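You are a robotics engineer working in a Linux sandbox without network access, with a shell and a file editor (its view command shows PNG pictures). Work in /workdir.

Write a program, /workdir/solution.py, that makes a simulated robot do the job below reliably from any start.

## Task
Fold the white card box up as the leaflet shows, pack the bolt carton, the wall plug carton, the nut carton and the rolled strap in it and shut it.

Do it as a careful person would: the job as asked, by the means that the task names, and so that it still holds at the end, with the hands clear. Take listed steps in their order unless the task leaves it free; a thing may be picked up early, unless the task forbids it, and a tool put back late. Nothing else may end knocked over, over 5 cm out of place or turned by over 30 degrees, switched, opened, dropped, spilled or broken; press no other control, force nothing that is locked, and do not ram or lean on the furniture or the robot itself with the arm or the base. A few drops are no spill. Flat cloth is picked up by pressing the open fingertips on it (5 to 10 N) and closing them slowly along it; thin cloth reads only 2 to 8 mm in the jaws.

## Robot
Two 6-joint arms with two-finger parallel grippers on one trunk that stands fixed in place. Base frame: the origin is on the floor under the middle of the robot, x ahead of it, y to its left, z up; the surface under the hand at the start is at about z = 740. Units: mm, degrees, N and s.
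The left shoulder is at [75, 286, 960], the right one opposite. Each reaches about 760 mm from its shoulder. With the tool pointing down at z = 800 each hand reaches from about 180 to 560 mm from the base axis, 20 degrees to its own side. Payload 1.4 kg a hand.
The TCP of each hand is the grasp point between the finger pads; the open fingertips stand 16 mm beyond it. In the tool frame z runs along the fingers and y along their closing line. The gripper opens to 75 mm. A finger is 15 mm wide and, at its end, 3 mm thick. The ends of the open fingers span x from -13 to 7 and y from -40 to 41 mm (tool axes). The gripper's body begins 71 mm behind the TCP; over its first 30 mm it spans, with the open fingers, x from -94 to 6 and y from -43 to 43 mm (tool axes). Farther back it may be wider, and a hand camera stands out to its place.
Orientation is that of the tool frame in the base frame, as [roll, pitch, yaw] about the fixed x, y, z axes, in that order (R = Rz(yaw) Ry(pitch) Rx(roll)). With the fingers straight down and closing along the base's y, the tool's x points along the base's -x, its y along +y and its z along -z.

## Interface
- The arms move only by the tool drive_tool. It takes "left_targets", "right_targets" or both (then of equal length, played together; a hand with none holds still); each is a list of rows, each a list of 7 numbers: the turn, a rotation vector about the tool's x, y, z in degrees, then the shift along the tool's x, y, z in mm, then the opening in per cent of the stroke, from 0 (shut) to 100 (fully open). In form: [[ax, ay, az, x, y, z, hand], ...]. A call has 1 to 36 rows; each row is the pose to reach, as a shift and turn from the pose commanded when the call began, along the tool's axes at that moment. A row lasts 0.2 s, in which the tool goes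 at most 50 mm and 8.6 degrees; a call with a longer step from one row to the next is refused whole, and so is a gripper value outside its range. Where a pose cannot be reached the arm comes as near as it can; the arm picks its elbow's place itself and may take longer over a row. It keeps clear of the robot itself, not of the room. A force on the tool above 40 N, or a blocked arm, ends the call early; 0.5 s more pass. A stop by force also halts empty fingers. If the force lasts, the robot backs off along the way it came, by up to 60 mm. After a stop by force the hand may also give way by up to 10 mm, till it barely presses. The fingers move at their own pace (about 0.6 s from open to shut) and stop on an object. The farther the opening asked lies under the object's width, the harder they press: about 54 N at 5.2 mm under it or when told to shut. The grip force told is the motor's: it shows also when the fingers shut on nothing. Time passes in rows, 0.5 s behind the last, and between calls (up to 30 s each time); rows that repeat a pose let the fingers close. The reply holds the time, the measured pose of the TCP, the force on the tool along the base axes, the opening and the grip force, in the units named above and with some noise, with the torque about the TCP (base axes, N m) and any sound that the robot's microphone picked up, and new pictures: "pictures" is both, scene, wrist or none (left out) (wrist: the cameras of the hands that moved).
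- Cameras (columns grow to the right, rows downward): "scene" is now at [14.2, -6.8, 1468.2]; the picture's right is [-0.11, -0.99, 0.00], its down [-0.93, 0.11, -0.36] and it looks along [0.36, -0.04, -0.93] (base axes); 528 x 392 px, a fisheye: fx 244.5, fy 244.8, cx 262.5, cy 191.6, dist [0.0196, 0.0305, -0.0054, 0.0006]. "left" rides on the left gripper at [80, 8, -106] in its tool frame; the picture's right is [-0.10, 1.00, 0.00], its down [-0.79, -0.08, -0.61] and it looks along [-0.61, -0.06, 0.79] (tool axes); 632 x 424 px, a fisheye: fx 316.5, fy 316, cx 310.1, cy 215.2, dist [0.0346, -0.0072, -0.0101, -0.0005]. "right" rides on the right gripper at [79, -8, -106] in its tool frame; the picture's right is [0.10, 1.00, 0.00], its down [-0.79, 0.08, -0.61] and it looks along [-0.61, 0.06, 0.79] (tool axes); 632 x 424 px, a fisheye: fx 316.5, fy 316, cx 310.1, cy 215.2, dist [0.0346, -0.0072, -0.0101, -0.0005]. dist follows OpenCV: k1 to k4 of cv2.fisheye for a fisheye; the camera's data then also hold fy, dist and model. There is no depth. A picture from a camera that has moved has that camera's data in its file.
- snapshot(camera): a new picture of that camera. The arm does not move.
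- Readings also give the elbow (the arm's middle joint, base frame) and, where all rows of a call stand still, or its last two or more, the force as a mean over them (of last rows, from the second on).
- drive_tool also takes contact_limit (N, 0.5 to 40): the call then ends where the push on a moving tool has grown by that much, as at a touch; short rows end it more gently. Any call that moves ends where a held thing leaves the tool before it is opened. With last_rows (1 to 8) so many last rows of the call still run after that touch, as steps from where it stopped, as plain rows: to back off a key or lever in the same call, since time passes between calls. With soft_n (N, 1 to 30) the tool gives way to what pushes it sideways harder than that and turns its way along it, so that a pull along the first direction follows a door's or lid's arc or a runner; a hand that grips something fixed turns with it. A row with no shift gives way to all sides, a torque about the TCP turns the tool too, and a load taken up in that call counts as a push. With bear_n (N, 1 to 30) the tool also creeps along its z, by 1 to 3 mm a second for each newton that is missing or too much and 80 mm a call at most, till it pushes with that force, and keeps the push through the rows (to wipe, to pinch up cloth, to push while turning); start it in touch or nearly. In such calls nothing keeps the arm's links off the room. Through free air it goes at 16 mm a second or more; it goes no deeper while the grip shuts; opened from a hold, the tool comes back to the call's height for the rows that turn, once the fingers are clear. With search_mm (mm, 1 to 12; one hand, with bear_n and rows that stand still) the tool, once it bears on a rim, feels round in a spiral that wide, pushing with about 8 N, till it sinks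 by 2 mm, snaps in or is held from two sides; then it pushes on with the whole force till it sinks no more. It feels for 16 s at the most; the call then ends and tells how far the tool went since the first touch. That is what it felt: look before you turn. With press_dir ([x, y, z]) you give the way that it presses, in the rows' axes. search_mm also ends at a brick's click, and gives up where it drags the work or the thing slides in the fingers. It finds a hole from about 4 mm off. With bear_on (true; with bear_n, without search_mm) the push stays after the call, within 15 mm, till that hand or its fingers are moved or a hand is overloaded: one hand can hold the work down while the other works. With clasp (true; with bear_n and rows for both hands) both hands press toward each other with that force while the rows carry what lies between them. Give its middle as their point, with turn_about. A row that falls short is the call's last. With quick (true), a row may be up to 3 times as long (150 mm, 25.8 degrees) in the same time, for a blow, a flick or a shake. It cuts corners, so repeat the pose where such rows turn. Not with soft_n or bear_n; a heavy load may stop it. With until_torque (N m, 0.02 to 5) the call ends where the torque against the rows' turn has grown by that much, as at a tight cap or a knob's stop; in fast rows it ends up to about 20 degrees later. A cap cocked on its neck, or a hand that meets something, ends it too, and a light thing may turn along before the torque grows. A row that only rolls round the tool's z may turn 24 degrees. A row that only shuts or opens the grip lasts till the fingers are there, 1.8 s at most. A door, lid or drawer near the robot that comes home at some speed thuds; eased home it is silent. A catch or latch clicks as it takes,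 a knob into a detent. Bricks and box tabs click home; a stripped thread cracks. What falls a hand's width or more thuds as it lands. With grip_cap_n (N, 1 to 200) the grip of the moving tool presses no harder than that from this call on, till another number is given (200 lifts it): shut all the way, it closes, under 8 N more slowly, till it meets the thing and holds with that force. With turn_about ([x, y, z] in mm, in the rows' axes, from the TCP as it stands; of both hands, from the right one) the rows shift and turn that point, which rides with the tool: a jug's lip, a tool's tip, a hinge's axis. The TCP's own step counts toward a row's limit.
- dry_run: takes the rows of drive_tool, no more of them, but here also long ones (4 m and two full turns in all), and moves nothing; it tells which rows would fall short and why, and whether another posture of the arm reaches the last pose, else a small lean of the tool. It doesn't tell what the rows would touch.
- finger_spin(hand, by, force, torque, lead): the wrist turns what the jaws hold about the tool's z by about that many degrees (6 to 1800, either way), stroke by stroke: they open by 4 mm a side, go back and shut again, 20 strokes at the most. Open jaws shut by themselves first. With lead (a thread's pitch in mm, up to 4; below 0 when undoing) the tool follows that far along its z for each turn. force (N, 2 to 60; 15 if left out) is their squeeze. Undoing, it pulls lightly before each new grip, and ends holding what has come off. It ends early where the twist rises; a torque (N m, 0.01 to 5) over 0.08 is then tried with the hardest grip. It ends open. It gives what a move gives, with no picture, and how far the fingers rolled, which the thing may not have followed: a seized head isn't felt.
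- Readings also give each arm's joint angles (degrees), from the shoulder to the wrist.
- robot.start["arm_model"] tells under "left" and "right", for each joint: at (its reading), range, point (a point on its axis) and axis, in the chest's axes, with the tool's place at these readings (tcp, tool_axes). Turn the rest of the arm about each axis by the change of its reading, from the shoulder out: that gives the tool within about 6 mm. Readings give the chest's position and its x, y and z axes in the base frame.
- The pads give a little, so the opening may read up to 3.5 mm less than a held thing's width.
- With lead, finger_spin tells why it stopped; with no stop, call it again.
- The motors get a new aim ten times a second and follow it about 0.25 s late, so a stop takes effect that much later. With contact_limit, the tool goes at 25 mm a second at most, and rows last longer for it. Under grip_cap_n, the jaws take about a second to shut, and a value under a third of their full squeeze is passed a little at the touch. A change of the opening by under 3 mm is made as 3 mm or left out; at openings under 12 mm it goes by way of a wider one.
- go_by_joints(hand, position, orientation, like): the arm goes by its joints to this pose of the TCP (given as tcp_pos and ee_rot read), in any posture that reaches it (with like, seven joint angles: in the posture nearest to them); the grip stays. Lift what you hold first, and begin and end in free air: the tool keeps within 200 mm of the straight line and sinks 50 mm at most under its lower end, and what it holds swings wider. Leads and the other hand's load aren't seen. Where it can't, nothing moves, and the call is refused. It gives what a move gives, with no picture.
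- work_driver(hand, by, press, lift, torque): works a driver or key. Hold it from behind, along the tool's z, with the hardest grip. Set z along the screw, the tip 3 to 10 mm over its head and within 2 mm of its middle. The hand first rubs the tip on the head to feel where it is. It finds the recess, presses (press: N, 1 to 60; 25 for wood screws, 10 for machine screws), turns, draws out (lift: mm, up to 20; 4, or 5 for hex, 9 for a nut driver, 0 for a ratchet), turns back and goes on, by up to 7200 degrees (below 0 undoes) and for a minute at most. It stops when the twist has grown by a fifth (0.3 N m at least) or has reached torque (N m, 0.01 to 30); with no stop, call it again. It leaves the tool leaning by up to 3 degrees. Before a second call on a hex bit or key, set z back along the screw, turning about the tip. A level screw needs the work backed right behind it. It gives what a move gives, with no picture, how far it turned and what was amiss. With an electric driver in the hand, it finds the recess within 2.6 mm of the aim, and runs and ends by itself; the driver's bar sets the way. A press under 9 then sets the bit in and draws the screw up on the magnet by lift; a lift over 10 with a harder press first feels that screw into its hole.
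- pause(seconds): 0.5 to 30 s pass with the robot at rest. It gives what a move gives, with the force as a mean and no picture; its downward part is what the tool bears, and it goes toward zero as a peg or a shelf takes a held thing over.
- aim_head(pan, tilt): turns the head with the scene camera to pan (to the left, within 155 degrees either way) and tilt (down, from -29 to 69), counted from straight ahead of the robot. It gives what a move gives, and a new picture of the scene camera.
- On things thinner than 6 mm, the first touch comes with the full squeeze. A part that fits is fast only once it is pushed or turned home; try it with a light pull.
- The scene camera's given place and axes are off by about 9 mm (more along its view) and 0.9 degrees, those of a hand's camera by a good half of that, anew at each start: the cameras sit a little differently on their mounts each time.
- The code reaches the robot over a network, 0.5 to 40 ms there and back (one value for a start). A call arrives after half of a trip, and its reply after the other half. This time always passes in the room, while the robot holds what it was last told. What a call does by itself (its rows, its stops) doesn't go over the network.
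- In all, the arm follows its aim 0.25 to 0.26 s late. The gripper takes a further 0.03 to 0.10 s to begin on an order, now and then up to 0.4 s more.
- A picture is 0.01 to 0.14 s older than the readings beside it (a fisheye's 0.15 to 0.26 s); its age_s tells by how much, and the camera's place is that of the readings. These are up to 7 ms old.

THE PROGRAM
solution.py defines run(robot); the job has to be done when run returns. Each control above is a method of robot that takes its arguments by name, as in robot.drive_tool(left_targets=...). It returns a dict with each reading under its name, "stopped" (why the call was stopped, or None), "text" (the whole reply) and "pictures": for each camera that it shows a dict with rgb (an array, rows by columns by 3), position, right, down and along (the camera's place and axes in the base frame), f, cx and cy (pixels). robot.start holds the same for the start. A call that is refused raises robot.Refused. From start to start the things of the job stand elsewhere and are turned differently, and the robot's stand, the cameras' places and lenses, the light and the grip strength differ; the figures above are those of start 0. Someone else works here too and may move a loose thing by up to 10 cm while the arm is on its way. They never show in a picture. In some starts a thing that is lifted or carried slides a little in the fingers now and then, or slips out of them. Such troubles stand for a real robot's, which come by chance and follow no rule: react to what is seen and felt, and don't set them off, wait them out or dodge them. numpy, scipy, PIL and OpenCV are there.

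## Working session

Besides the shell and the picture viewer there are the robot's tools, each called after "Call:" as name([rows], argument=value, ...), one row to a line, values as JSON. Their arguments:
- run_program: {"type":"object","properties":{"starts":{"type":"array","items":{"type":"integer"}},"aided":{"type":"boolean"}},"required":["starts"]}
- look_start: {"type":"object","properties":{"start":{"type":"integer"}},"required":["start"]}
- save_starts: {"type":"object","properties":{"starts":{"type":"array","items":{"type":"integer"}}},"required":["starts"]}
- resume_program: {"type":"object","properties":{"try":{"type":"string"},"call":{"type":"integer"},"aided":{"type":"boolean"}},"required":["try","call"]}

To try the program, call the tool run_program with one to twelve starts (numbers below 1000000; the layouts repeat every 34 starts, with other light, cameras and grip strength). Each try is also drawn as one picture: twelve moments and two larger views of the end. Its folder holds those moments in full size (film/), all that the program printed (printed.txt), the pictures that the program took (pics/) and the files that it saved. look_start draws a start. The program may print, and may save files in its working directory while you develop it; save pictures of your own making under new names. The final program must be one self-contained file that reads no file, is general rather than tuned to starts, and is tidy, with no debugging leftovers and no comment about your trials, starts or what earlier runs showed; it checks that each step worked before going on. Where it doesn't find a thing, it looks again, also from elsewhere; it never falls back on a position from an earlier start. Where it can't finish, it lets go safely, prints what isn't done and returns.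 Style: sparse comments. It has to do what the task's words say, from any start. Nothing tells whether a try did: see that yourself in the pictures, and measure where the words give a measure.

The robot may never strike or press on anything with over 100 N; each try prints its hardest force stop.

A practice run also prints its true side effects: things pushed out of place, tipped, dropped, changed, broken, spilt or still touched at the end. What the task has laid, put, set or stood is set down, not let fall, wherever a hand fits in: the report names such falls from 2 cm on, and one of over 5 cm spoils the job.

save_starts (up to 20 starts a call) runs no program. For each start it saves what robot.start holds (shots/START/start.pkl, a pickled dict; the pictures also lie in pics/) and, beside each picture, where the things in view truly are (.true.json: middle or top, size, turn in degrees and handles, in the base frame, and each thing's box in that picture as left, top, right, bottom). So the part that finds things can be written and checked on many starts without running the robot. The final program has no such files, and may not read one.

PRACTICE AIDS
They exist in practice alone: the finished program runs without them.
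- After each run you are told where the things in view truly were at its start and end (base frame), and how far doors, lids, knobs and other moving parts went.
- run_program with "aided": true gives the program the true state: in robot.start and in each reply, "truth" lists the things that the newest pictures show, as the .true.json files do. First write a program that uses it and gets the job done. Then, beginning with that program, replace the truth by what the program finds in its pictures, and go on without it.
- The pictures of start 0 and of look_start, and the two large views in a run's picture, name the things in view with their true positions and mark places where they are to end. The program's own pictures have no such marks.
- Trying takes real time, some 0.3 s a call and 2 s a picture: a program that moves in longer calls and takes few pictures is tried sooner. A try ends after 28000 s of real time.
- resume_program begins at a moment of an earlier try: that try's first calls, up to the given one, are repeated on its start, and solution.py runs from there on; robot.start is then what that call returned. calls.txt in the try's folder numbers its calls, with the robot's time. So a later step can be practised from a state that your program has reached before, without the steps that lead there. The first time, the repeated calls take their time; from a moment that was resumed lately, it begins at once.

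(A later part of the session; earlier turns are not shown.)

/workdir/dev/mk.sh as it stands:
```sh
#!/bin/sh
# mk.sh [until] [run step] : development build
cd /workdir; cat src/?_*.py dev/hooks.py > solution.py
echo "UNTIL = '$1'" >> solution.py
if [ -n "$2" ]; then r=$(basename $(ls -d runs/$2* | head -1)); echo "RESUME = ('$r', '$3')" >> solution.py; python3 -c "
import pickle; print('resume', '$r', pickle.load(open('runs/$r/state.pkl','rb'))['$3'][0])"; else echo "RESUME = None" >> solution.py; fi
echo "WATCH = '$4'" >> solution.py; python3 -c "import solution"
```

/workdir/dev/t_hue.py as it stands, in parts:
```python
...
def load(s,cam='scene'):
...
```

```bash
cd /workdir; cat > /tmp/q.py <<'E'
exec(open('/workdir/dev/vt2.py').read())
L,K=pickle.load(open('/workdir/runs/114_start542/log.pkl','rb'))
for l in L:
    if 335<=l['n']<=377 and l['name']=='drive_tool':
        r=l['now']
        print(l['n'],l['at'],np.round(l['tool']['right'][:3,3]),r.get('right_opening'),r.get('right_grasp_force'),r.get('right_wrist_force'),r.get('heard'),r['clock'])
E
python3 /tmp/q.py | cut -c1-200; cat runs/114_start542/printed.txt | head; python3 dev/pv.py 114_start542 334r 343r 355r 366r 369r 375r
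```

```text
335 pick_up<carry<pack [ 402. -237.  775.] 71.1 0.1 [-0.4, -0.3, 1.0] None 735.7
336 grip<pick_up<carry [ 403. -236.  774.] 35.7 51.2 [-3.1, -1.1, 1.5] None 737.6
337 ferry<carry<pack [ 408. -235.  814.] 35.7 51.4 [0.0, 0.1, -3.5] None 738.8
338 ferry<carry<pack [ 412. -215.  813.] 14.7 0.0 [-3.2, -0.5, 0.9] None 740.5
339 grip<carry<pack [ 411. -215.  812.] 32.7 0.0 [0.6, 0.2, -0.4] None 741.9
340 lift<carry<pack [ 413. -213.  853.] 32.7 0.1 [-0.1, -0.5, -1.6] None 743.2
341 back_off<pack [ 415. -213.  855.] 46.5 0.1 [0.0, -1.0, -0.7] None 744.6
342 back_off<pack [ 415. -216.  892.] 46.5 0.0 [0.9, -0.3, -1.5] None 745.8
344 travel<hover<pick_up [ 404. -235.  828.] 69.6 0.0 [-1.2, 0.2, 1.4] None 747.9
347 pick_up<carry<pack [ 403. -232.  774.] 69.6 0.0 [-1.1, -1.0, 1.5] None 752.3
348 grip<pick_up<carry [ 404. -233.  774.] 35.7 51.0 [1.0, -0.1, 2.4] None 754.1
349 ferry<carry<pack [ 409. -230.  814.] 35.7 50.3 [-0.3, 0.7, -2.7] None 755.2
350 ferry<carry<pack [ 412. -214.  813.] 15.3 0.1 [-1.4, -0.9, -0.2] None 756.9
351 grip<carry<pack [ 411. -214.  813.] 33.3 0.1 [-2.1, -0.8, 0.5] None 758.2
352 lift<carry<pack [ 413. -212.  854.] 33.3 0.0 [0.9, -1.0, -1.2] None 759.6
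353 back_off<pack [ 414. -211.  856.] 47.1 0.1 [1.8, 0.7, -0.3] None 761.0
354 back_off<pack [ 413. -218.  897.] 47.1 0.0 [0.3, 0.4, -1.7] None 762.1
356 travel<hover<pick_up [ 401. -230.  827.] 70.2 0.1 [0.3, 0.9, 1.1] None 764.3
359 pick_up<carry<pack [ 402. -226.  775.] 70.2 0.0 [-0.8, -0.8, 0.0] None 768.7
360 grip<pick_up<carry [ 403. -225.  775.] 35.7 50.9 [-1.4, -0.6, 4.5] None 770.5
361 ferry<carry<pack [ 407. -226.  816.] 14.7 0.0 [1.2, 0.2, -1.8] None 771.8
362 grip<carry<pack [ 406. -226.  816.] 32.7 0.2 [0.0, 1.6, -0.5] None 773.2
363 lift<carry<pack [ 408. -225.  853.] 32.7 0.2 [0.8, -0.6, -0.9] None 774.5
364 back_off<pack [ 409. -225.  854.] 46.8 0.2 [0.5, 0.4, -1.4] None 775.9
365 back_off<pack [ 409. -228.  894.] 46.8 0.0 [0.0, -0.6, -0.6] None 777.0
367 travel<hover<pick_up [ 406. -221.  832.] 69.9 0.1 [0.6, -0.7, 0.8] None 779.2
370 pick_up<carry<pack [ 409. -224.  776.] 69.9 0.1 [-0.6, -0.5, 0.1] None 783.6
371 grip<pick_up<carry [ 409. -224.  775.] 35.7 50.8 [2.3, 1.4, 4.6] None 785.5
372 ferry<carry<pack [ 414. -224.  814.] 35.7 50.7 [0.6, -0.1, -3.0] None 786.7
373 ferry<carry<pack [384.  -5. 839.] 35.7 51.5 [-2.5, -2.5, -1.8] None 794.5
374 ferry<carry<pack [355.  53. 839.] 35.7 51.1 [-1.7, -3.2, -2.2] None 797.3
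376 lower<carry<pack [352.  49. 766.] 35.7 51.5 [0.6, 0.3, 8.9] None 801.5
377 grip<carry<pack [354.  50. 762.] 46.5 0.1 [-0.4, -0.3, 1.3] None 803.0
all steps done
```

View /workdir/pics/m.png

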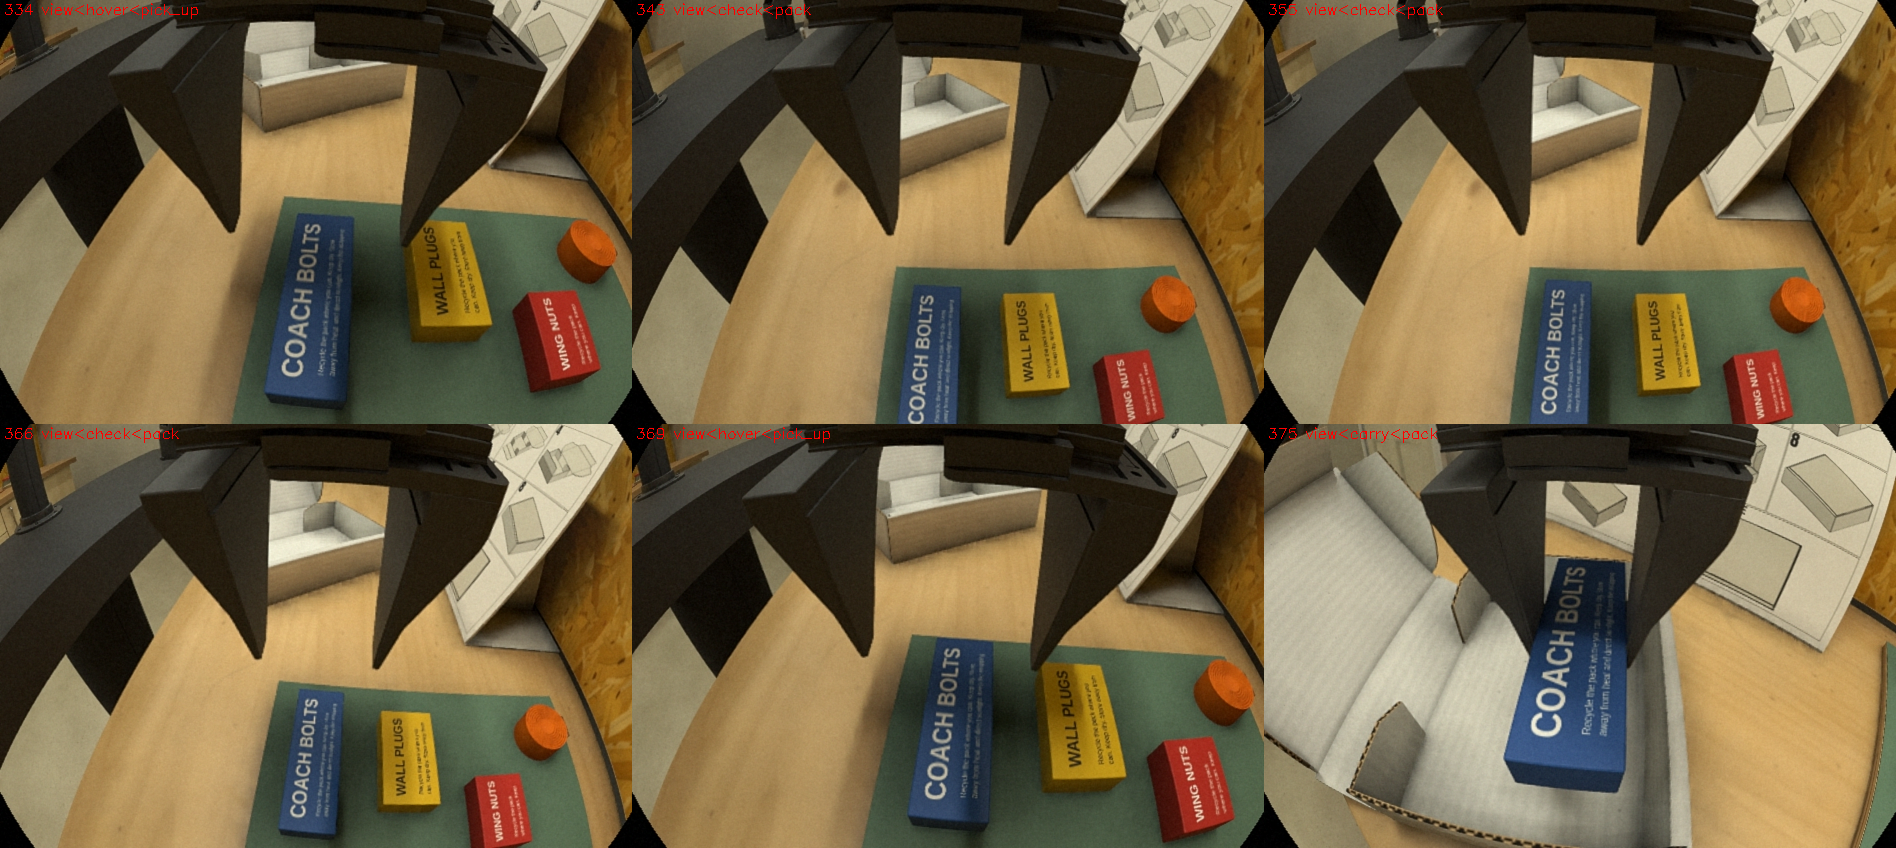

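```bash
cd /workdir; sh dev/mk.sh; python3 dev/fake.py 30 33 10 14 2>&1 | tail -12 | cut -c1-200
```

```text
   bend_side<fold_sides left block=-1
layout 33 310.0: all steps done
   hold<fold_ears right block=-11
   pull<carry<pack right block=-2
layout 10 210.0: all steps done
   travel<approach<catch left block=0
   catch<lift_side<fold_sides left block=-1
   bend_side<fold_sides left block=-1
   hold<fold_ears right block=-12
layout 14 260.0: all steps done
   hold<fold_ears right block=-12
   pull<carry<pack right block=-2
```

Call:
run_program(starts=[540,302,305,316,320,332,574,608], aided=true)

```text
start 540: the program ran to its end; ended at 1022 s after 486 calls; force stops 1, the hardest at 40 N; side effects: none; picture: runs/115_start540/film.png
truly, at the start (base frame, mm): white card box middle [336.0, 129.0, 741.0], turned 0.0 degrees; bolt carton middle [488.0, -203.0, 763.0], turned -98.0 degrees; white card box inside top [336.0, 131.0, 743.0], turned 0.0 degrees; wall plug carton middle [413.0, -212.0, 763.0], turned -98.0 degrees; nut carton middle [349.0, -152.0, 763.0], turned -98.0 degrees; rolled strap middle [277.0, -218.0, 763.0], turned -98.0 degrees; fittings board middle [384.0, -187.0, 746.0], turned -98.0 degrees; white card box front wall middle [335.0, 26.0, 741.0], turned to -0.0 degrees (shut 90.0, open 0.0); white card box wall top middle [335.0, -4.0, 741.0], turned to -0.0 degrees (shut 90.0, open 0.0); white card box left side middle [208.0, 131.0, 741.0], turned to -0.0 degrees (shut 90.0, open 0.0); white card box left front ear middle [207.0, 28.0, 741.0], turned to -0.0 degrees (shut 90.0, open 0.0); wax tin middle [320.0, -365.0, 761.0], turned -90.0 degrees; white card box inner wall middle [335.0, -33.0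, 741.0], turned to -0.0 degrees (shut 90.0, open 0.0); white card box back wall middle [337.0, 233.0, 741.0], turned to -0.0 degrees (shut 90.0, open 0.0); white card box right side middle [464.0, 128.0, 741.0], turned to 0.0 degrees (shut 90.0, open 0.0); white card box right front ear middle [463.0, 26.0, 741.0], turned to -0.0 degrees (shut 90.0, open 0.0)
truly, at the end (base frame, mm): wax tin lid middle [320.0, -510.0, 746.0], turned -90.0 degrees; wax pad middle [280.0, -438.0, 750.0], turned -90.0 degrees; wax tin middle [320.0, -365.0, 761.0], turned -90.0 degrees; duster middle [520.0, -446.0, 762.0], its own corners [[596.0, -524.0, 741.0], [627.0, -412.0, 743.0], [473.0, -388.0, 741.0], [448.0, -579.0, 741.0]], 28% lying open; white card box back wall middle [396.0, 254.0, 768.0], turned to 88.9 degrees (shut 90.0, open 0.0); fittings board middle [384.0, -188.0, 746.0], turned -98.0 degrees; white card box left lid wing middle [309.0, 168.0, 773.0], turned to 88.0 degrees (shut 90.0, open 0.0); white card box lid middle [405.0, 184.0, 794.0], turned to 91.8 degrees (shut 90.0, open 0.0); white card box left side middle [305.0, 165.0, 768.0], turned to 89.3 degrees (shut 90.0, open 0.0); white card box right side middle [507.0, 191.0, 768.0], turned to 89.3 degrees (shut 90.0, open 0.0)
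truly, parts that move: white card box front wall turns from 90 (shut) to 0 (open) degrees: -0 at the start, -4.1 to 90.5 on the way, 89.5 at the end; white card box wall top turns from 90 (shut) to 0 (open) degrees: -0 at the start, -0.2 to 97.6 on the way, 86.6 at the end; white card box left side turns from 90 (shut) to 0 (open) degrees: -0 at the start, -0 to 141.4 on the way, 89.3 at the end; white card box left front ear turns from 90 (shut) to 0 (open) degrees: -0 at the start, -14 to 151.5 on the way, 89.6 at the end; white card box inner wall turns from 90 (shut) to 0 (open) degrees: -0 at the start, -0 to 110.1 on the way, 92.6 at the end; white card box back wall turns from 90 (shut) to 0 (open) degrees: -0 at the start, -1.4 to 90.5 on the way, 88.9 at the end; white card box right side turns from 90 (shut) to 0 (open) degrees: 0 at the start, 0 to 142.7 on the way, 89.3 at the end; white card box right front ear turns from 90 (shut) to 0 (open) degrees: -0 at the start, -17.8 to 151.8 on the way, 89.6 at the end
all steps done

start 302: the program ran to its end; ended at 910 s after 422 calls; force stops 1, the hardest at 40 N; side effects: none; picture: runs/115_start302/film.png
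truly, at the start (base frame, mm): white card box middle [336.0, 129.0, 741.0], turned 0.0 degrees; bolt carton middle [488.0, -203.0, 763.0], turned -98.0 degrees; white card box inside top [336.0, 131.0, 743.0], turned 0.0 degrees; wall plug carton middle [413.0, -212.0, 763.0], turned -98.0 degrees; nut carton middle [349.0, -152.0, 763.0], turned -98.0 degrees; rolled strap middle [277.0, -218.0, 763.0], turned -98.0 degrees; fittings board middle [384.0, -187.0, 746.0], turned -98.0 degrees; white card box left front ear middle [207.0, 28.0, 741.0], turned to -0.0 degrees (shut 90.0, open 0.0); white card box front wall middle [335.0, 26.0, 741.0], turned to -0.0 degrees (shut 90.0, open 0.0); white card box wall top middle [335.0, -4.0, 741.0], turned to -0.0 degrees (shut 90.0, open 0.0); white card box inner wall middle [335.0, -33.0, 741.0], turned to -0.0 degrees (shut 90.0, open 0.0); white card box left side middle [208.0, 131.0, 741.0], turned to -0.0 degrees (shut 90.0, open 0.0); wax tin middle [320.0, -365.0, 761.0], turned -90.0 degrees; white card box right front ear middle [463.0, 26.0, 741.0], turned to -0.0 degrees (shut 90.0, open 0.0); white card box left back ear middle [209.0, 233.0, 741.0], turned to 0.0 degrees (shut 90.0, open 0.0); white card box back wall middle [337.0, 233.0, 741.0], turned to -0.0 degrees (shut 90.0, open 0.0)
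truly, at the end (base frame, mm): wax tin lid middle [320.0, -510.0, 746.0], turned -90.0 degrees; wax pad middle [280.0, -438.0, 750.0], turned -90.0 degrees; wax tin middle [320.0, -365.0, 761.0], turned -90.0 degrees; duster middle [520.0, -446.0, 762.0], its own corners [[596.0, -524.0, 741.0], [627.0, -412.0, 743.0], [473.0, -388.0, 741.0], [448.0, -579.0, 741.0]], 28% lying open; white card box back wall middle [396.0, 254.0, 768.0], turned to 88.3 degrees (shut 90.0, open 0.0); fittings board middle [384.0, -187.0, 746.0], turned -98.0 degrees; white card box left lid wing middle [308.0, 170.0, 772.0], turned to 88.0 degrees (shut 90.0, open 0.0); white card box lid middle [404.0, 184.0, 792.0], turned to 93.3 degrees (shut 90.0, open 0.0); white card box left side middle [304.0, 165.0, 768.0], turned to 89.5 degrees (shut 90.0, open 0.0); white card box right side middle [506.0, 189.0, 768.0], turned to 89.5 degrees (shut 90.0, open 0.0)
truly, parts that move: white card box left front ear turns from 90 (shut) to 0 (open) degrees: -0 at the start, -6 to 151.6 on the way, 89.6 at the end; white card box front wall turns from 90 (shut) to 0 (open) degrees: -0 at the start, -4.6 to 90.5 on the way, 89.5 at the end; white card box wall top turns from 90 (shut) to 0 (open) degrees: -0 at the start, -0 to 96.9 on the way, 86.3 at the end; white card box inner wall turns from 90 (shut) to 0 (open) degrees: -0 at the start, -1.6 to 109.2 on the way, 92.9 at the end; white card box left side turns from 90 (shut) to 0 (open) degrees: -0 at the start, -0 to 137.6 on the way, 89.5 at the end; white card box right front ear turns from 90 (shut) to 0 (open) degrees: -0 at the start, -14.9 to 151.2 on the way, 89.6 at the end; white card box left back ear turns from 90 (shut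) to 0 (open) degrees: 0 at the start, -6 to 151.7 on the way, 89.9 at the end; white card box back wall turns from 90 (shut) to 0 (open) degrees: -0 at the start, -1.4 to 90.5 on the way, 88.3 at the end
all steps done

start 305: the program ran to its end; ended at 940 s after 450 calls; force stops 0; side effects: none; picture: runs/115_start305/film.png
truly, at the start (base frame, mm): white card box middle [450.0, 274.0, 741.0], turned -16.0 degrees; bolt carton middle [615.0, -112.0, 763.0], turned -99.0 degrees; white card box inside top [450.0, 275.0, 743.0], turned -16.0 degrees; wall plug carton middle [539.0, -120.0, 763.0], turned -99.0 degrees; nut carton middle [476.0, -60.0, 763.0], turned -99.0 degrees; rolled strap middle [404.0, -124.0, 763.0], turned -99.0 degrees; white card box wall top middle [412.0, 146.0, 741.0], turned to -0.0 degrees (shut 90.0, open 0.0); white card box front wall middle [421.0, 175.0, 741.0], turned to -0.0 degrees (shut 90.0, open 0.0); white card box left front ear middle [298.0, 212.0, 741.0], turned to -0.0 degrees (shut 90.0, open 0.0); white card box inner wall middle [404.0, 118.0, 741.0], turned to -0.0 degrees (shut 90.0, open 0.0); white card box left side middle [327.0, 310.0, 741.0], turned to -0.0 degrees (shut 90.0, open 0.0); wax pad middle [380.0, -338.0, 750.0], turned -90.0 degrees; wax tin lid middle [420.0, -410.0, 746.0], turned -90.0 degrees; white card box right front ear middle [544.0, 139.0, 741.0], turned to -0.0 degrees (shut 90.0, open 0.0); white card box right side middle [573.0, 237.0, 741.0], turned to 0.0 degrees (shut 90.0, open 0.0); wax tin middle [420.0, -265.0, 761.0], turned -90.0 degrees
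truly, at the end (base frame, mm): wax tin lid middle [420.0, -410.0, 746.0], turned -90.0 degrees; wax pad middle [380.0, -338.0, 750.0], turned -90.0 degrees; wax tin middle [420.0, -265.0, 761.0], turned -90.0 degrees; white card box back wall middle [388.0, 262.0, 768.0], turned to 87.8 degrees (shut 90.0, open 0.0); white card box left lid wing middle [301.0, 177.0, 773.0], turned to 88.0 degrees (shut 90.0, open 0.0); white card box lid middle [397.0, 192.0, 793.0], turned to 93.5 degrees (shut 90.0, open 0.0); white card box left side middle [297.0, 172.0, 768.0], turned to 89.5 degrees (shut 90.0, open 0.0); duster middle [620.0, -346.0, 762.0], its own corners [[696.0, -424.0, 741.0], [727.0, -311.0, 743.0], [573.0, -288.0, 741.0], [549.0, -478.0, 741.0]], 28% lying open; white card box right side middle [499.0, 198.0, 768.0], turned to 89.5 degrees (shut 90.0, open 0.0)
truly, parts that move: white card box wall top turns from 90 (shut) to 0 (open) degrees: -0 at the start, -0 to 97.8 on the way, 86.2 at the end; white card box front wall turns from 90 (shut) to 0 (open) degrees: -0 at the start, -2.9 to 90.5 on the way, 89.5 at the end; white card box left front ear turns from 90 (shut) to 0 (open) degrees: -0 at the start, -2.8 to 151.6 on the way, 89.6 at the end; white card box inner wall turns from 90 (shut) to 0 (open) degrees: -0 at the start, -0 to 109.8 on the way, 93 at the end; white card box left side turns from 90 (shut) to 0 (open) degrees: -0 at the start, -0 to 135.9 on the way, 89.5 at the end; white card box right front ear turns from 90 (shut) to 0 (open) degrees: -0 at the start, -25.1 to 151.7 on the way, 89.6 at the end; white card box right side turns from 90 (shut) to 0 (open) degrees: 0 at the start, 0 to 145.3 on the way, 89.5 at the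 end; white card box left lid wing turns from 90 (shut) to 0 (open) degrees: 0 at the start, 0 to 144.5 on the way, 88 at the end
all steps done

start 316: the program ran to its end; ended at 1679 s after 625 calls; force stops 0; side effects: none; picture: runs/115_start316/film.png
truly, at the start (base frame, mm): white card box middle [343.0, 126.0, 741.0], turned 8.0 degrees; bolt carton middle [501.0, -151.0, 763.0], turned -82.0 degrees; white card box inside top [342.0, 127.0, 743.0], turned 8.0 degrees; wall plug carton middle [431.0, -182.0, 763.0], turned -82.0 degrees; nut carton middle [353.0, -143.0, 763.0], turned -82.0 degrees; rolled strap middle [303.0, -226.0, 763.0], turned -82.0 degrees; white card box left front ear middle [231.0, 6.0, 741.0], turned to -0.0 degrees (shut 90.0, open 0.0); white card box left side middle [216.0, 107.0, 741.0], turned to -0.0 degrees (shut 90.0, open 0.0); white card box front wall middle [357.0, 24.0, 741.0], turned to -0.0 degrees (shut 90.0, open 0.0); white card box wall top middle [362.0, -6.0, 741.0], turned to -0.0 degrees (shut 90.0, open 0.0); white card box inner wall middle [366.0, -35.0, 741.0], turned to -0.0 degrees (shut 90.0, open 0.0); white card box left back ear middle [201.0, 209.0, 741.0], turned to 0.0 degrees (shut 90.0, open 0.0); fittings board middle [397.0, -167.0, 746.0], turned -82.0 degrees; white card box back wall middle [328.0, 228.0, 741.0], turned to -0.0 degrees (shut 90.0, open 0.0); wax tin middle [320.0, -365.0, 761.0], turned -90.0 degrees; white card box right front ear middle [484.0, 43.0, 741.0], turned to -0.0 degrees (shut 90.0, open 0.0)
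truly, at the end (base frame, mm): wax tin lid middle [320.0, -510.0, 746.0], turned -90.0 degrees; wax pad middle [280.0, -438.0, 750.0], turned -90.0 degrees; wax tin middle [320.0, -365.0, 761.0], turned -90.0 degrees; duster middle [520.0, -446.0, 762.0], its own corners [[596.0, -524.0, 741.0], [627.0, -412.0, 743.0], [473.0, -388.0, 741.0], [448.0, -579.0, 741.0]], 28% lying open; white card box back wall middle [406.0, 243.0, 768.0], turned to 86.4 degrees (shut 90.0, open 0.0); white card box lid middle [412.0, 175.0, 812.0], turned to 79.1 degrees (shut 90.0, open 0.0); white card box left lid wing middle [315.0, 158.0, 794.0], turned to 87.5 degrees (shut 90.0, open 0.0); white card box left side middle [312.0, 156.0, 768.0], turned to 89.0 degrees (shut 90.0, open 0.0); fittings board middle [397.0, -167.0, 746.0], turned -82.0 degrees; white card box right side middle [515.0, 174.0, 768.0], turned to 89.0 degrees (shut 90.0, open 0.0)
truly, parts that move: white card box left front ear turns from 90 (shut) to 0 (open) degrees: -0 at the start, -14.9 to 151.5 on the way, 89.6 at the end; white card box left side turns from 90 (shut) to 0 (open) degrees: -0 at the start, -0 to 141.8 on the way, 89 at the end; white card box front wall turns from 90 (shut) to 0 (open) degrees: -0 at the start, -3.9 to 90.5 on the way, 89.5 at the end; white card box wall top turns from 90 (shut) to 0 (open) degrees: -0 at the start, -0.3 to 97.1 on the way, 85.7 at the end; white card box inner wall turns from 90 (shut) to 0 (open) degrees: -0 at the start, -0 to 110 on the way, 93.5 at the end; white card box left back ear turns from 90 (shut) to 0 (open) degrees: 0 at the start, -14.8 to 151.9 on the way, 89.3 at the end; white card box back wall turns from 90 (shut) to 0 (open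) degrees: -0 at the start, -1.4 to 90.5 on the way, 86.4 at the end; white card box right front ear turns from 90 (shut) to 0 (open) degrees: -0 at the start, -11.5 to 151.9 on the way, 89.6 at the end
FAILED in shut Failed('the lid is not shut')
FAILED in shut Failed('the lid is not shut')
FAILED in shut Failed('the lid is not shut')
FAILED in shut Failed('the lid is not shut')
FAILED in shut Failed('the lid is not shut')
FAILED in shut Failed('the lid is not shut')
Stopped: the lid is not shut. Not done: shutting the lid, sliding the box in from the bench's edge.

start 320: the program ran to its end; ended at 852 s after 395 calls; force stops 0; side effects: none; picture: runs/115_start320/film.png
truly, at the start (base frame, mm): white card box middle [433.0, 189.0, 741.0], turned -3.0 degrees; bolt carton middle [385.0, -138.0, 763.0], turned 90.0 degrees; white card box inside top [433.0, 190.0, 743.0], turned -3.0 degrees; wall plug carton middle [458.0, -118.0, 763.0], turned 90.0 degrees; nut carton middle [530.0, -167.0, 763.0], turned 90.0 degrees; rolled strap middle [590.0, -92.0, 763.0], turned 90.0 degrees; white card box left front ear middle [300.0, 92.0, 741.0], turned to -0.0 degrees (shut 90.0, open 0.0); white card box left side middle [305.0, 195.0, 741.0], turned to 0.0 degrees (shut 90.0, open 0.0); white card box front wall middle [428.0, 85.0, 741.0], turned to -0.0 degrees (shut 90.0, open 0.0); white card box wall top middle [426.0, 56.0, 741.0], turned to -0.0 degrees (shut 90.0, open 0.0); wax pad middle [330.0, -388.0, 750.0], turned -90.0 degrees; wax tin lid middle [370.0, -460.0, 746.0], turned -90.0 degrees; white card box inner wall middle [425.0, 26.0, 741.0], turned to -0.0 degrees (shut 90.0, open 0.0); white card box left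 back ear middle [310.0, 297.0, 741.0], turned to 0.0 degrees (shut 90.0, open 0.0); wax tin middle [370.0, -315.0, 761.0], turned -90.0 degrees; white card box back wall middle [438.0, 292.0, 741.0], turned to -0.0 degrees (shut 90.0, open 0.0)
truly, at the end (base frame, mm): wax tin lid middle [370.0, -460.0, 746.0], turned -90.0 degrees; wax pad middle [330.0, -388.0, 750.0], turned -90.0 degrees; wax tin middle [370.0, -315.0, 761.0], turned -90.0 degrees; white card box back wall middle [404.0, 248.0, 768.0], turned to 87.9 degrees (shut 90.0, open 0.0); duster middle [570.0, -396.0, 762.0], its own corners [[646.0, -474.0, 741.0], [677.0, -361.0, 743.0], [523.0, -338.0, 741.0], [499.0, -528.0, 741.0]], 28% lying open; white card box left lid wing middle [315.0, 165.0, 772.0], turned to 88.0 degrees (shut 90.0, open 0.0); white card box lid middle [412.0, 178.0, 792.0], turned to 93.8 degrees (shut 90.0, open 0.0); white card box left side middle [311.0, 160.0, 768.0], turned to 89.5 degrees (shut 90.0, open 0.0); white card box right side middle [514.0, 181.0, 768.0], turned to 89.5 degrees (shut 90.0, open 0.0)
truly, parts that move: white card box left front ear turns from 90 (shut) to 0 (open) degrees: -0 at the start, -0.4 to 151.6 on the way, 89.6 at the end; white card box left side turns from 90 (shut) to 0 (open) degrees: 0 at the start, 0 to 134.3 on the way, 89.5 at the end; white card box front wall turns from 90 (shut) to 0 (open) degrees: -0 at the start, -2.9 to 90.5 on the way, 89.5 at the end; white card box wall top turns from 90 (shut) to 0 (open) degrees: -0 at the start, -0.1 to 96.9 on the way, 86.2 at the end; white card box inner wall turns from 90 (shut) to 0 (open) degrees: -0 at the start, -1.6 to 109.2 on the way, 93 at the end; white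 card box left back ear turns from 90 (shut) to 0 (open) degrees: 0 at the start, -0.5 to 152.5 on the way, 89.6 at the end; white card box back wall turns from 90 (shut) to 0 (open) degrees: -0 at the start, -1.4 to 90.5 on the way, 87.9 at the end; white card box left lid wing turns from 90 (shut) to 0 (open) degrees: 0 at the start, 0 to 144.8 on the way, 88 at the end
all steps done

start 332: the program ran to its end; ended at 902 s after 411 calls; force stops 0; side effects: none; picture: runs/115_start332/film.png
truly, at the start (base frame, mm): white card box middle [474.0, 213.0, 741.0], turned 7.0 degrees; bolt carton middle [618.0, -53.0, 763.0], turned -76.0 degrees; white card box inside top [474.0, 215.0, 743.0], turned 7.0 degrees; wall plug carton middle [551.0, -90.0, 763.0], turned -76.0 degrees; nut carton middle [470.0, -59.0, 763.0], turned -76.0 degrees; rolled strap middle [428.0, -146.0, 763.0], turned -76.0 degrees; white card box left front ear middle [360.0, 95.0, 741.0], turned to -0.0 degrees (shut 90.0, open 0.0); wax tin lid middle [420.0, -410.0, 746.0], turned -90.0 degrees; wax pad middle [380.0, -338.0, 750.0], turned -90.0 degrees; white card box left side middle [347.0, 197.0, 741.0], turned to 0.0 degrees (shut 90.0, open 0.0); wax tin middle [420.0, -265.0, 761.0], turned -90.0 degrees; white card box left back ear middle [334.0, 299.0, 741.0], turned to 0.0 degrees (shut 90.0, open 0.0); white card box front wall middle [487.0, 110.0, 741.0], turned to -0.0 degrees (shut 90.0, open 0.0); white card box wall top middle [491.0, 81.0, 741.0], turned to -0.0 degrees (shut 90.0, open 0.0); white card box inner wall middle [494.0, 52.0, 741.0], turned to -0.0 degrees (shut 90.0, open 0.0); white card box back wall middle [461.0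, 315.0, 741.0], turned to -0.0 degrees (shut 90.0, open 0.0)
truly, at the end (base frame, mm): wax tin lid middle [420.0, -410.0, 746.0], turned -90.0 degrees; wax pad middle [380.0, -338.0, 750.0], turned -90.0 degrees; wax tin middle [420.0, -265.0, 761.0], turned -90.0 degrees; white card box back wall middle [394.0, 250.0, 768.0], turned to 88.7 degrees (shut 90.0, open 0.0); white card box left lid wing middle [304.0, 166.0, 773.0], turned to 88.0 degrees (shut 90.0, open 0.0); white card box lid middle [401.0, 179.0, 793.0], turned to 92.7 degrees (shut 90.0, open 0.0); white card box left side middle [301.0, 162.0, 768.0], turned to 89.4 degrees (shut 90.0, open 0.0); duster middle [620.0, -346.0, 762.0], its own corners [[696.0, -424.0, 741.0], [727.0, -311.0, 743.0], [573.0, -288.0, 741.0], [549.0, -478.0, 741.0]], 28% lying open; white card box right side middle [503.0, 184.0, 768.0], turned to 89.4 degrees (shut 90.0, open 0.0)
truly, parts that move: white card box left front ear turns from 90 (shut) to 0 (open) degrees: -0 at the start, -9.6 to 151.7 on the way, 89.6 at the end; white card box left side turns from 90 (shut) to 0 (open) degrees: 0 at the start, 0 to 139.3 on the way, 89.4 at the end; white card box left back ear turns from 90 (shut) to 0 (open) degrees: 0 at the start, -9.6 to 151.5 on the way, 90 at the end; white card box front wall turns from 90 (shut) to 0 (open) degrees: -0 at the start, -3.6 to 90.5 on the way, 89.5 at the end; white card box wall top turns from 90 (shut) to 0 (open) degrees: -0 at the start, -0.5 to 94.9 on the way, 85.8 at the end; white card box inner wall turns from 90 (shut) to 0 (open) degrees: -0 at the start, -1.1 to 109.7 on the way, 93.4 at the end; white card box back wall turns from 90 (shut) to 0 (open)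 degrees: -0 at the start, -1.4 to 90.5 on the way, 88.7 at the end; white card box left lid wing turns from 90 (shut) to 0 (open) degrees: 0 at the start, 0 to 145.1 on the way, 88 at the end
all steps done

start 574: the program ran to its end; ended at 904 s after 432 calls; force stops 0; side effects: none; picture: runs/115_start574/film.png
truly, at the start (base frame, mm): white card box middle [336.0, 129.0, 741.0], turned 0.0 degrees; bolt carton middle [488.0, -203.0, 763.0], turned -98.0 degrees; white card box inside top [336.0, 131.0, 743.0], turned 0.0 degrees; wall plug carton middle [413.0, -212.0, 763.0], turned -98.0 degrees; nut carton middle [349.0, -152.0, 763.0], turned -98.0 degrees; rolled strap middle [277.0, -218.0, 763.0], turned -98.0 degrees; white card box left front ear middle [207.0, 28.0, 741.0], turned to -0.0 degrees (shut 90.0, open 0.0); white card box front wall middle [335.0, 26.0, 741.0], turned to -0.0 degrees (shut 90.0, open 0.0); white card box wall top middle [335.0, -4.0, 741.0], turned to -0.0 degrees (shut 90.0, open 0.0); white card box left side middle [208.0, 131.0, 741.0], turned to -0.0 degrees (shut 90.0, open 0.0); white card box inner wall middle [335.0, -33.0, 741.0], turned to -0.0 degrees (shut 90.0, open 0.0); fittings board middle [384.0, -187.0, 746.0], turned -98.0 degrees; white card box left back ear middle [209.0, 233.0, 741.0], turned to 0.0 degrees (shut 90.0, open 0.0); white card box right front ear middle [463.0, 26.0, 741.0], turned to -0.0 degrees (shut 90.0, open 0.0); white card box back wall middle [337.0, 233.0, 741.0], turned to -0.0 degrees (shut 90.0, open 0.0); wax tin middle [320.0, -365.0, 761.0], turned -90.0 degrees
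truly, at the end (base frame, mm): wax tin lid middle [320.0, -510.0, 746.0], turned -90.0 degrees; wax pad middle [280.0, -438.0, 750.0], turned -90.0 degrees; wax tin middle [320.0, -365.0, 761.0], turned -90.0 degrees; duster middle [520.0, -446.0, 762.0], its own corners [[596.0, -524.0, 741.0], [627.0, -412.0, 743.0], [473.0, -388.0, 741.0], [448.0, -579.0, 741.0]], 28% lying open; white card box back wall middle [393.0, 256.0, 768.0], turned to 88.0 degrees (shut 90.0, open 0.0); fittings board middle [384.0, -187.0, 746.0], turned -98.0 degrees; white card box lid middle [403.0, 186.0, 793.0], turned to 93.2 degrees (shut 90.0, open 0.0); white card box left lid wing middle [306.0, 170.0, 773.0], turned to 88.0 degrees (shut 90.0, open 0.0); white card box left side middle [303.0, 165.0, 768.0], turned to 89.5 degrees (shut 90.0, open 0.0); white card box right side middle [504.0, 193.0, 768.0], turned to 89.5 degrees (shut 90.0, open 0.0)
truly, parts that move: white card box left front ear turns from 90 (shut) to 0 (open) degrees: -0 at the start, -5.1 to 151.9 on the way, 89.6 at the end; white card box front wall turns from 90 (shut) to 0 (open) degrees: -0 at the start, -4.4 to 91.1 on the way, 89.5 at the end; white card box wall top turns from 90 (shut) to 0 (open) degrees: -0 at the start, -0 to 96.4 on the way, 85.9 at the end; white card box left side turns from 90 (shut) to 0 (open) degrees: -0 at the start, -0 to 137.1 on the way, 89.5 at the end; white card box inner wall turns from 90 (shut) to 0 (open) degrees: -0 at the start, -0 to 109.3 on the way, 93.3 at the end; white card box left back ear turns from 90 (shut) to 0 (open) degrees: 0 at the start, -5.1 to 151.7 on the way, 90.1 at the end; white card box right front ear turns from 90 (shut)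 to 0 (open) degrees: -0 at the start, -13.8 to 151.7 on the way, 89.6 at the end; white card box back wall turns from 90 (shut) to 0 (open) degrees: -0 at the start, -2.1 to 90.5 on the way, 88 at the end
all steps done

start 608: the program ran to its end; ended at 881 s after 410 calls; force stops 0; side effects: none; picture: runs/115_start608/film.png
truly, at the start (base frame, mm): white card box middle [336.0, 129.0, 741.0], turned 0.0 degrees; bolt carton middle [488.0, -203.0, 763.0], turned -98.0 degrees; white card box inside top [336.0, 131.0, 743.0], turned 0.0 degrees; wall plug carton middle [413.0, -212.0, 763.0], turned -98.0 degrees; nut carton middle [349.0, -152.0, 763.0], turned -98.0 degrees; rolled strap middle [277.0, -218.0, 763.0], turned -98.0 degrees; white card box left front ear middle [207.0, 28.0, 741.0], turned to -0.0 degrees (shut 90.0, open 0.0); white card box front wall middle [335.0, 26.0, 741.0], turned to -0.0 degrees (shut 90.0, open 0.0); white card box wall top middle [335.0, -4.0, 741.0], turned to -0.0 degrees (shut 90.0, open 0.0); white card box inner wall middle [335.0, -33.0, 741.0], turned to -0.0 degrees (shut 90.0, open 0.0); white card box left side middle [208.0, 131.0, 741.0], turned to -0.0 degrees (shut 90.0, open 0.0); fittings board middle [384.0, -187.0, 746.0], turned -98.0 degrees; white card box right front ear middle [463.0, 26.0, 741.0], turned to -0.0 degrees (shut 90.0, open 0.0); white card box left back ear middle [209.0, 233.0, 741.0], turned to 0.0 degrees (shut 90.0, open 0.0); white card box back wall middle [337.0, 233.0, 741.0], turned to -0.0 degrees (shut 90.0, open 0.0); white card box right side middle [464.0, 128.0, 741.0], turned to 0.0 degrees (shut 90.0, open 0.0)
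truly, at the end (base frame, mm): wax tin lid middle [320.0, -510.0, 746.0], turned -90.0 degrees; wax pad middle [280.0, -438.0, 750.0], turned -90.0 degrees; wax tin middle [320.0, -365.0, 761.0], turned -90.0 degrees; duster middle [520.0, -446.0, 762.0], its own corners [[596.0, -524.0, 741.0], [627.0, -412.0, 743.0], [473.0, -388.0, 741.0], [448.0, -579.0, 741.0]], 28% lying open; white card box back wall middle [395.0, 255.0, 768.0], turned to 88.7 degrees (shut 90.0, open 0.0); fittings board middle [384.0, -187.0, 746.0], turned -98.0 degrees; white card box left lid wing middle [307.0, 170.0, 772.0], turned to 88.0 degrees (shut 90.0, open 0.0); white card box lid middle [403.0, 185.0, 793.0], turned to 92.8 degrees (shut 90.0, open 0.0); white card box left side middle [303.0, 167.0, 768.0], turned to 89.5 degrees (shut 90.0, open 0.0); white card box right side middle [505.0, 191.0, 768.0], turned to 89.5 degrees (shut 90.0, open 0.0)
truly, parts that move: white card box left front ear turns from 90 (shut) to 0 (open) degrees: -0 at the start, -10.1 to 151.8 on the way, 89.6 at the end; white card box front wall turns from 90 (shut) to 0 (open) degrees: -0 at the start, -2 to 90.5 on the way, 89.5 at the end; white card box wall top turns from 90 (shut) to 0 (open) degrees: -0 at the start, -0.1 to 97.6 on the way, 86.2 at the end; white card box inner wall turns from 90 (shut) to 0 (open) degrees: -0 at the start, -0 to 109.2 on the way, 93 at the end; white card box left side turns from 90 (shut) to 0 (open) degrees: -0 at the start, -0 to 139.6 on the way, 89.5 at the end; white card box right front ear turns from 90 (shut) to 0 (open) degrees: -0 at the start, -14.2 to 151.6 on the way, 89.6 at the end; white card box left back ear turns from 90 (shut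) to 0 (open) degrees: 0 at the start, -10.1 to 151.9 on the way, 90.6 at the end; white card box back wall turns from 90 (shut) to 0 (open) degrees: -0 at the start, -1.4 to 90.5 on the way, 88.7 at the end
all steps done
```

```bash
cd /workdir; sed -n '/== pack/,$p' runs/115_start316/notes.txt | cut -c1-230 | head -70; grep -n "stopped\|late stop" runs/115_start540/notes.txt runs/115_start302/notes.txt | cut -c1-220; grep -c "out of reach" runs/115_*/notes.txt
```

```text
[306] == pack clock 653.0
[311] pack rs q 77 0.68 [353  84  37   0] err [-2.7  5.2  0.2 -0. ]
[312] search_item<pack spot bolt carton scene False False
[314] search_item<pack spot bolt carton scene [ 496. -146.  753.] ('err', array([-4.6,  5.4,  0.9]), 3, 'tilt', 0)
[315] search_item<pack spot wall plug carton scene [ 431. -176.  753.] ('err', array([-0.4,  6.3,  0.9]), 1, 'tilt', 0)
[316] search_item<pack spot nut carton scene [ 352. -138.  753.] ('err', array([-0.8,  5.1,  0.9]), -1, 'tilt', 0)
[317] search_item<pack spot rolled strap scene [ 302. -220.  753.] ('err', array([-0.5,  6.2,  0.9]), 82, 'tilt', 0)
[319] hover<pick_up<carry spot rolled strap right [ 304. -223.  753.] ('err', array([1.5, 3. , 0.9]), 82, 'tilt', 0)
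[319] hover<pick_up<carry spot bolt carton right False False
[319] hover<pick_up<carry spot wall plug carton right False False
[319] hover<pick_up<carry spot nut carton right [ 361. -145.  753.] ('err', array([ 8.3, -2.4,  0.9]), -89, 'tilt', 0)
[324] check<pack spot rolled strap right [ 298. -226.  753.] ('err', array([-2.5,  2.2,  0.9]), 82, 'tilt', 0)
[326] hover<pick_up<carry spot rolled strap right [ 301. -225.  753.] ('err', array([0.3, 3. , 0.9]), 82, 'tilt', 0)
[326] hover<pick_up<carry spot bolt carton right False False
[326] hover<pick_up<carry spot wall plug carton right False False
[326] hover<pick_up<carry spot nut carton right [ 352. -139.  753.] ('err', array([-0.5,  3.6,  0.9]), -4, 'tilt', 0)
[332] carry<pack r q 27 0.54 [353  83  37   0] err [-2.9  4.1  0.2 -0. ]
[336] check<pack spot rolled strap right [415.  95. 744.] ('err', array([-2.3,  1.4,  1. ]), -75, 'tilt', 0)
[338] hover<pick_up<carry spot nut carton right [ 352. -139.  753.] ('err', array([-1.3,  4.4,  0.9]), 1, 'tilt', 0)
[338] hover<pick_up<carry spot bolt carton right False False
[338] hover<pick_up<carry spot wall plug carton right [ 430. -178.  753.] ('err', array([-0.9,  4.2,  0.9]), -1, 'tilt', 0)
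[344] carry<pack r q 37 0.66 [353  82  37   0] err [-3.4  2.6  0.2 -0. ]
[348] check<pack spot nut carton right [344. 110. 744.] ('err', array([-5.8,  0.5,  1. ]), 1, 'tilt', 0)
[350] hover<pick_up<carry spot wall plug carton right [ 430. -177.  753.] ('err', array([-0.9,  5. ,  0.9]), 1, 'tilt', 0)
[350] hover<pick_up<carry spot bolt carton right [ 497. -146.  753.] ('err', array([-3.7,  5.2,  0.9]), 1, 'tilt', 0)
[356] carry<pack r q 53 0.67 [353  82  37   0] err [-3.3  2.9  0.3 -0. ]
[360] check<pack spot wall plug carton right [288.  69. 743.] ('err', array([-2.4,  2.7,  0.2]), 0, 'tilt', 0)
[362] hover<pick_up<carry spot bolt carton right [ 498. -145.  753.] ('err', array([-2.5,  6.4,  0.9]), 1, 'tilt', 0)
[368] carry<pack r q 52 0.75 [354  82  37   0] err [-2.1  2.7  0.2 -0. ]
[372] check<pack spot bolt carton right [337.  34. 744.] ('err', array([-7.2,  0.1,  1.1]), 1, 'tilt', 0)
[372] == shut clock 801.3
[374] approach<take_wall<seize r q 45 0.63 [356  83  37   0] err [-1.   4.2  0.1 -0. ]
[381] close<shut rs q 63 0.59 [411 169   6   0] err [-1.2  3.1  0.6 -0. ] flap=62(58)
[391] tuck_flap<close<shut rs q 28 0.54 [411 172   5   0] err [-1.   4.4 -1.   0. ] back=92(90) lid=55(57) flap=60(58)
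[395]   !! tuck_flap<close<shut stopped in row 4 (left hand): the held thing left the tool; the commanded pose is now the measured one
[399] tuck_flap<close<shut rs q 29 0.58 [410 171   5   0] err [-2.   6.3  0.5 -0. ] back=88(86) lid=78(79) flap=91(93)
[406] is_shut<shut s q 19 0.70 [411 170   6   0] err [-1.3  6.2  0.5 -0. ] flap=87(93)*
[409] is_shut<shut l q 31 0.72 [411 170   6   0] err [-0.6  6.4  0.9 -0. ] flap=87(93)*
[415] is_shut<shut s q 19 0.69 [411 170   6   0] err [-0.8  6.   0.7 -0. ]
[417] is_shut<shut l q 24 0.56 [412 170   6   0] err [-0.   6.   0.8 -0. ] flap=87(93)*
[423] is_shut<shut s q 19 0.68 [411 170   6   0] err [-1.   6.   0.7 -0. ]
[425] is_shut<shut l q 25 0.58 [412 170   6   0] err [ 0.4  5.9  0.9 -0. ] flap=87(93)*
[431] is_shut<shut s q 19 0.68 [412 170   6   0] err [-0.5  6.   0.8 -0. ]
[433] is_shut<shut l q 29 0.66 [412 170   6   0] err [-0.1  6.2  0.9 -0. ] flap=87(93)*
[433] FAILED Failed('the lid is not shut') 
[435] == shut clock 976.4
[437] is_shut<shut s q 19 0.68 [411 170   6   0] err [-0.6  6.   0.7 -0. ]
[439] is_shut<shut l q 28 0.65 [412 171   6   0] err [-0.1  6.7  0.9 -0. ] flap=87(93)*
[445] is_shut<shut s q 19 0.69 [412 170   6   0] err [-0.4  6.   0.7 -0. ]
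[447] is_shut<shut l q 31 0.70 [412 170   6   0] err [ 0.2  6.1  0.9 -0. ] flap=87(93)*
[453] is_shut<shut s q 19 0.69 [412 170   6   0] err [-0.2  6.   0.7 -0. ]
[455] is_shut<shut l q 30 0.67 [412 170   6   0] err [-0.3  6.4  0.9 -0. ] flap=87(93)*
[461] is_shut<shut s q 19 0.69 [412 170   6   0] err [-0.4  6.1  0.7 -0. ]
[463] is_shut<shut l q 24 0.56 [412 171   6   0] err [-0.1  6.6  0.9 -0. ] flap=87(93)*
[469] is_shut<shut s q 19 0.69 [412 170   6   0] err [-0.3  6.   0.7 -0. ]
[471] is_shut<shut l q 24 0.56 [412 170   6   0] err [ 0.4  5.7  0.7 -0. ] flap=87(93)*
[471] FAILED Failed('the lid is not shut') 
[473] == shut clock 1116.6
[475] is_shut<shut s q 19 0.69 [412 170   6   0] err [-0.1  6.   0.6 -0. ]
[477] is_shut<shut l q 29 0.67 [412 170   6   0] err [ 0.5  6.4  0.9 -0. ] flap=87(93)*
[483] is_shut<shut s q 19 0.68 [412 170   6   0] err [-0.1  6.   0.7 -0. ]
[485] is_shut<shut l q 30 0.70 [412 170   6   0] err [ 0.2  6.4  0.7 -0. ] flap=87(93)*
[491] is_shut<shut s q 19 0.68 [412 170   6   0] err [-1.1  6.   0.6 -0. ]
[493] is_shut<shut l q 18 0.77 [412 170   6   0] err [-1.2  5.8  0.8 -0. ] flap=87(93)*
[499] is_shut<shut s q 19 0.68 [412 170   6   0] err [-1.1  6.   0.6 -0. ]
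[501] is_shut<shut l q 26 0.62 [412 170   6   0] err [-0.6  6.3  0.8 -0. ] flap=87(93)*
[507] is_shut<shut s q 19 0.68 [412 170   6   0] err [-1.3  6.1  0.6 -0. ]
[509] is_shut<shut l q 24 0.56 [412 170   6   0] err [-0.5  6.3  0.7 -0. ] flap=87(93)*
[509] FAILED Failed('the lid is not shut') 
[511] == shut clock 1257.4
runs/115_start540/notes.txt:33:[84]   !! catch<lift_side<fold_sides stopped in row 4 (left hand): the force on the tool passed its limit at 40 N (the readings are from after the stop); the commanded pose is now the mea
runs/115_start540/notes.txt:69:[222]   !! roll_front<roll<fold_front stopped in row 5 (right hand): the held thing left the tool; the commanded pose is now the measured one
runs/115_start540/notes.txt:127:[411]   !! ferry<carry<pack stopped in row 11 (right hand): the held thing left the tool; the commanded pose is now the measured one
runs/115_start540/notes.txt:131:[426]   !! lower<carry<pack stopped in row 6 (right hand): the force on the tool changed by as much as was asked; the commanded pose now lies on the row's line, as far along as t
runs/115_start540/notes.txt:140:[469]   !! tuck_flap<close<shut stopped in row 2 (right hand): the held thing left the tool; the commanded pose is now the measured one
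runs/115_start302/notes.txt:33:[84]   !! catch<lift_side<fold_sides stopped in row 4 (left hand): the force on the tool passed its limit at 40 N (the readings are from after the stop); the commanded pose is now the mea
runs/115_start302/notes.txt:0
runs/115_start305/notes.txt:0
runs/115_start316/notes.txt:0
runs/115_start320/notes.txt:2
runs/115_start332/notes.txt:0
runs/115_start540/notes.txt:0
runs/115_start574/notes.txt:3
runs/115_start608/notes.txt:0
```

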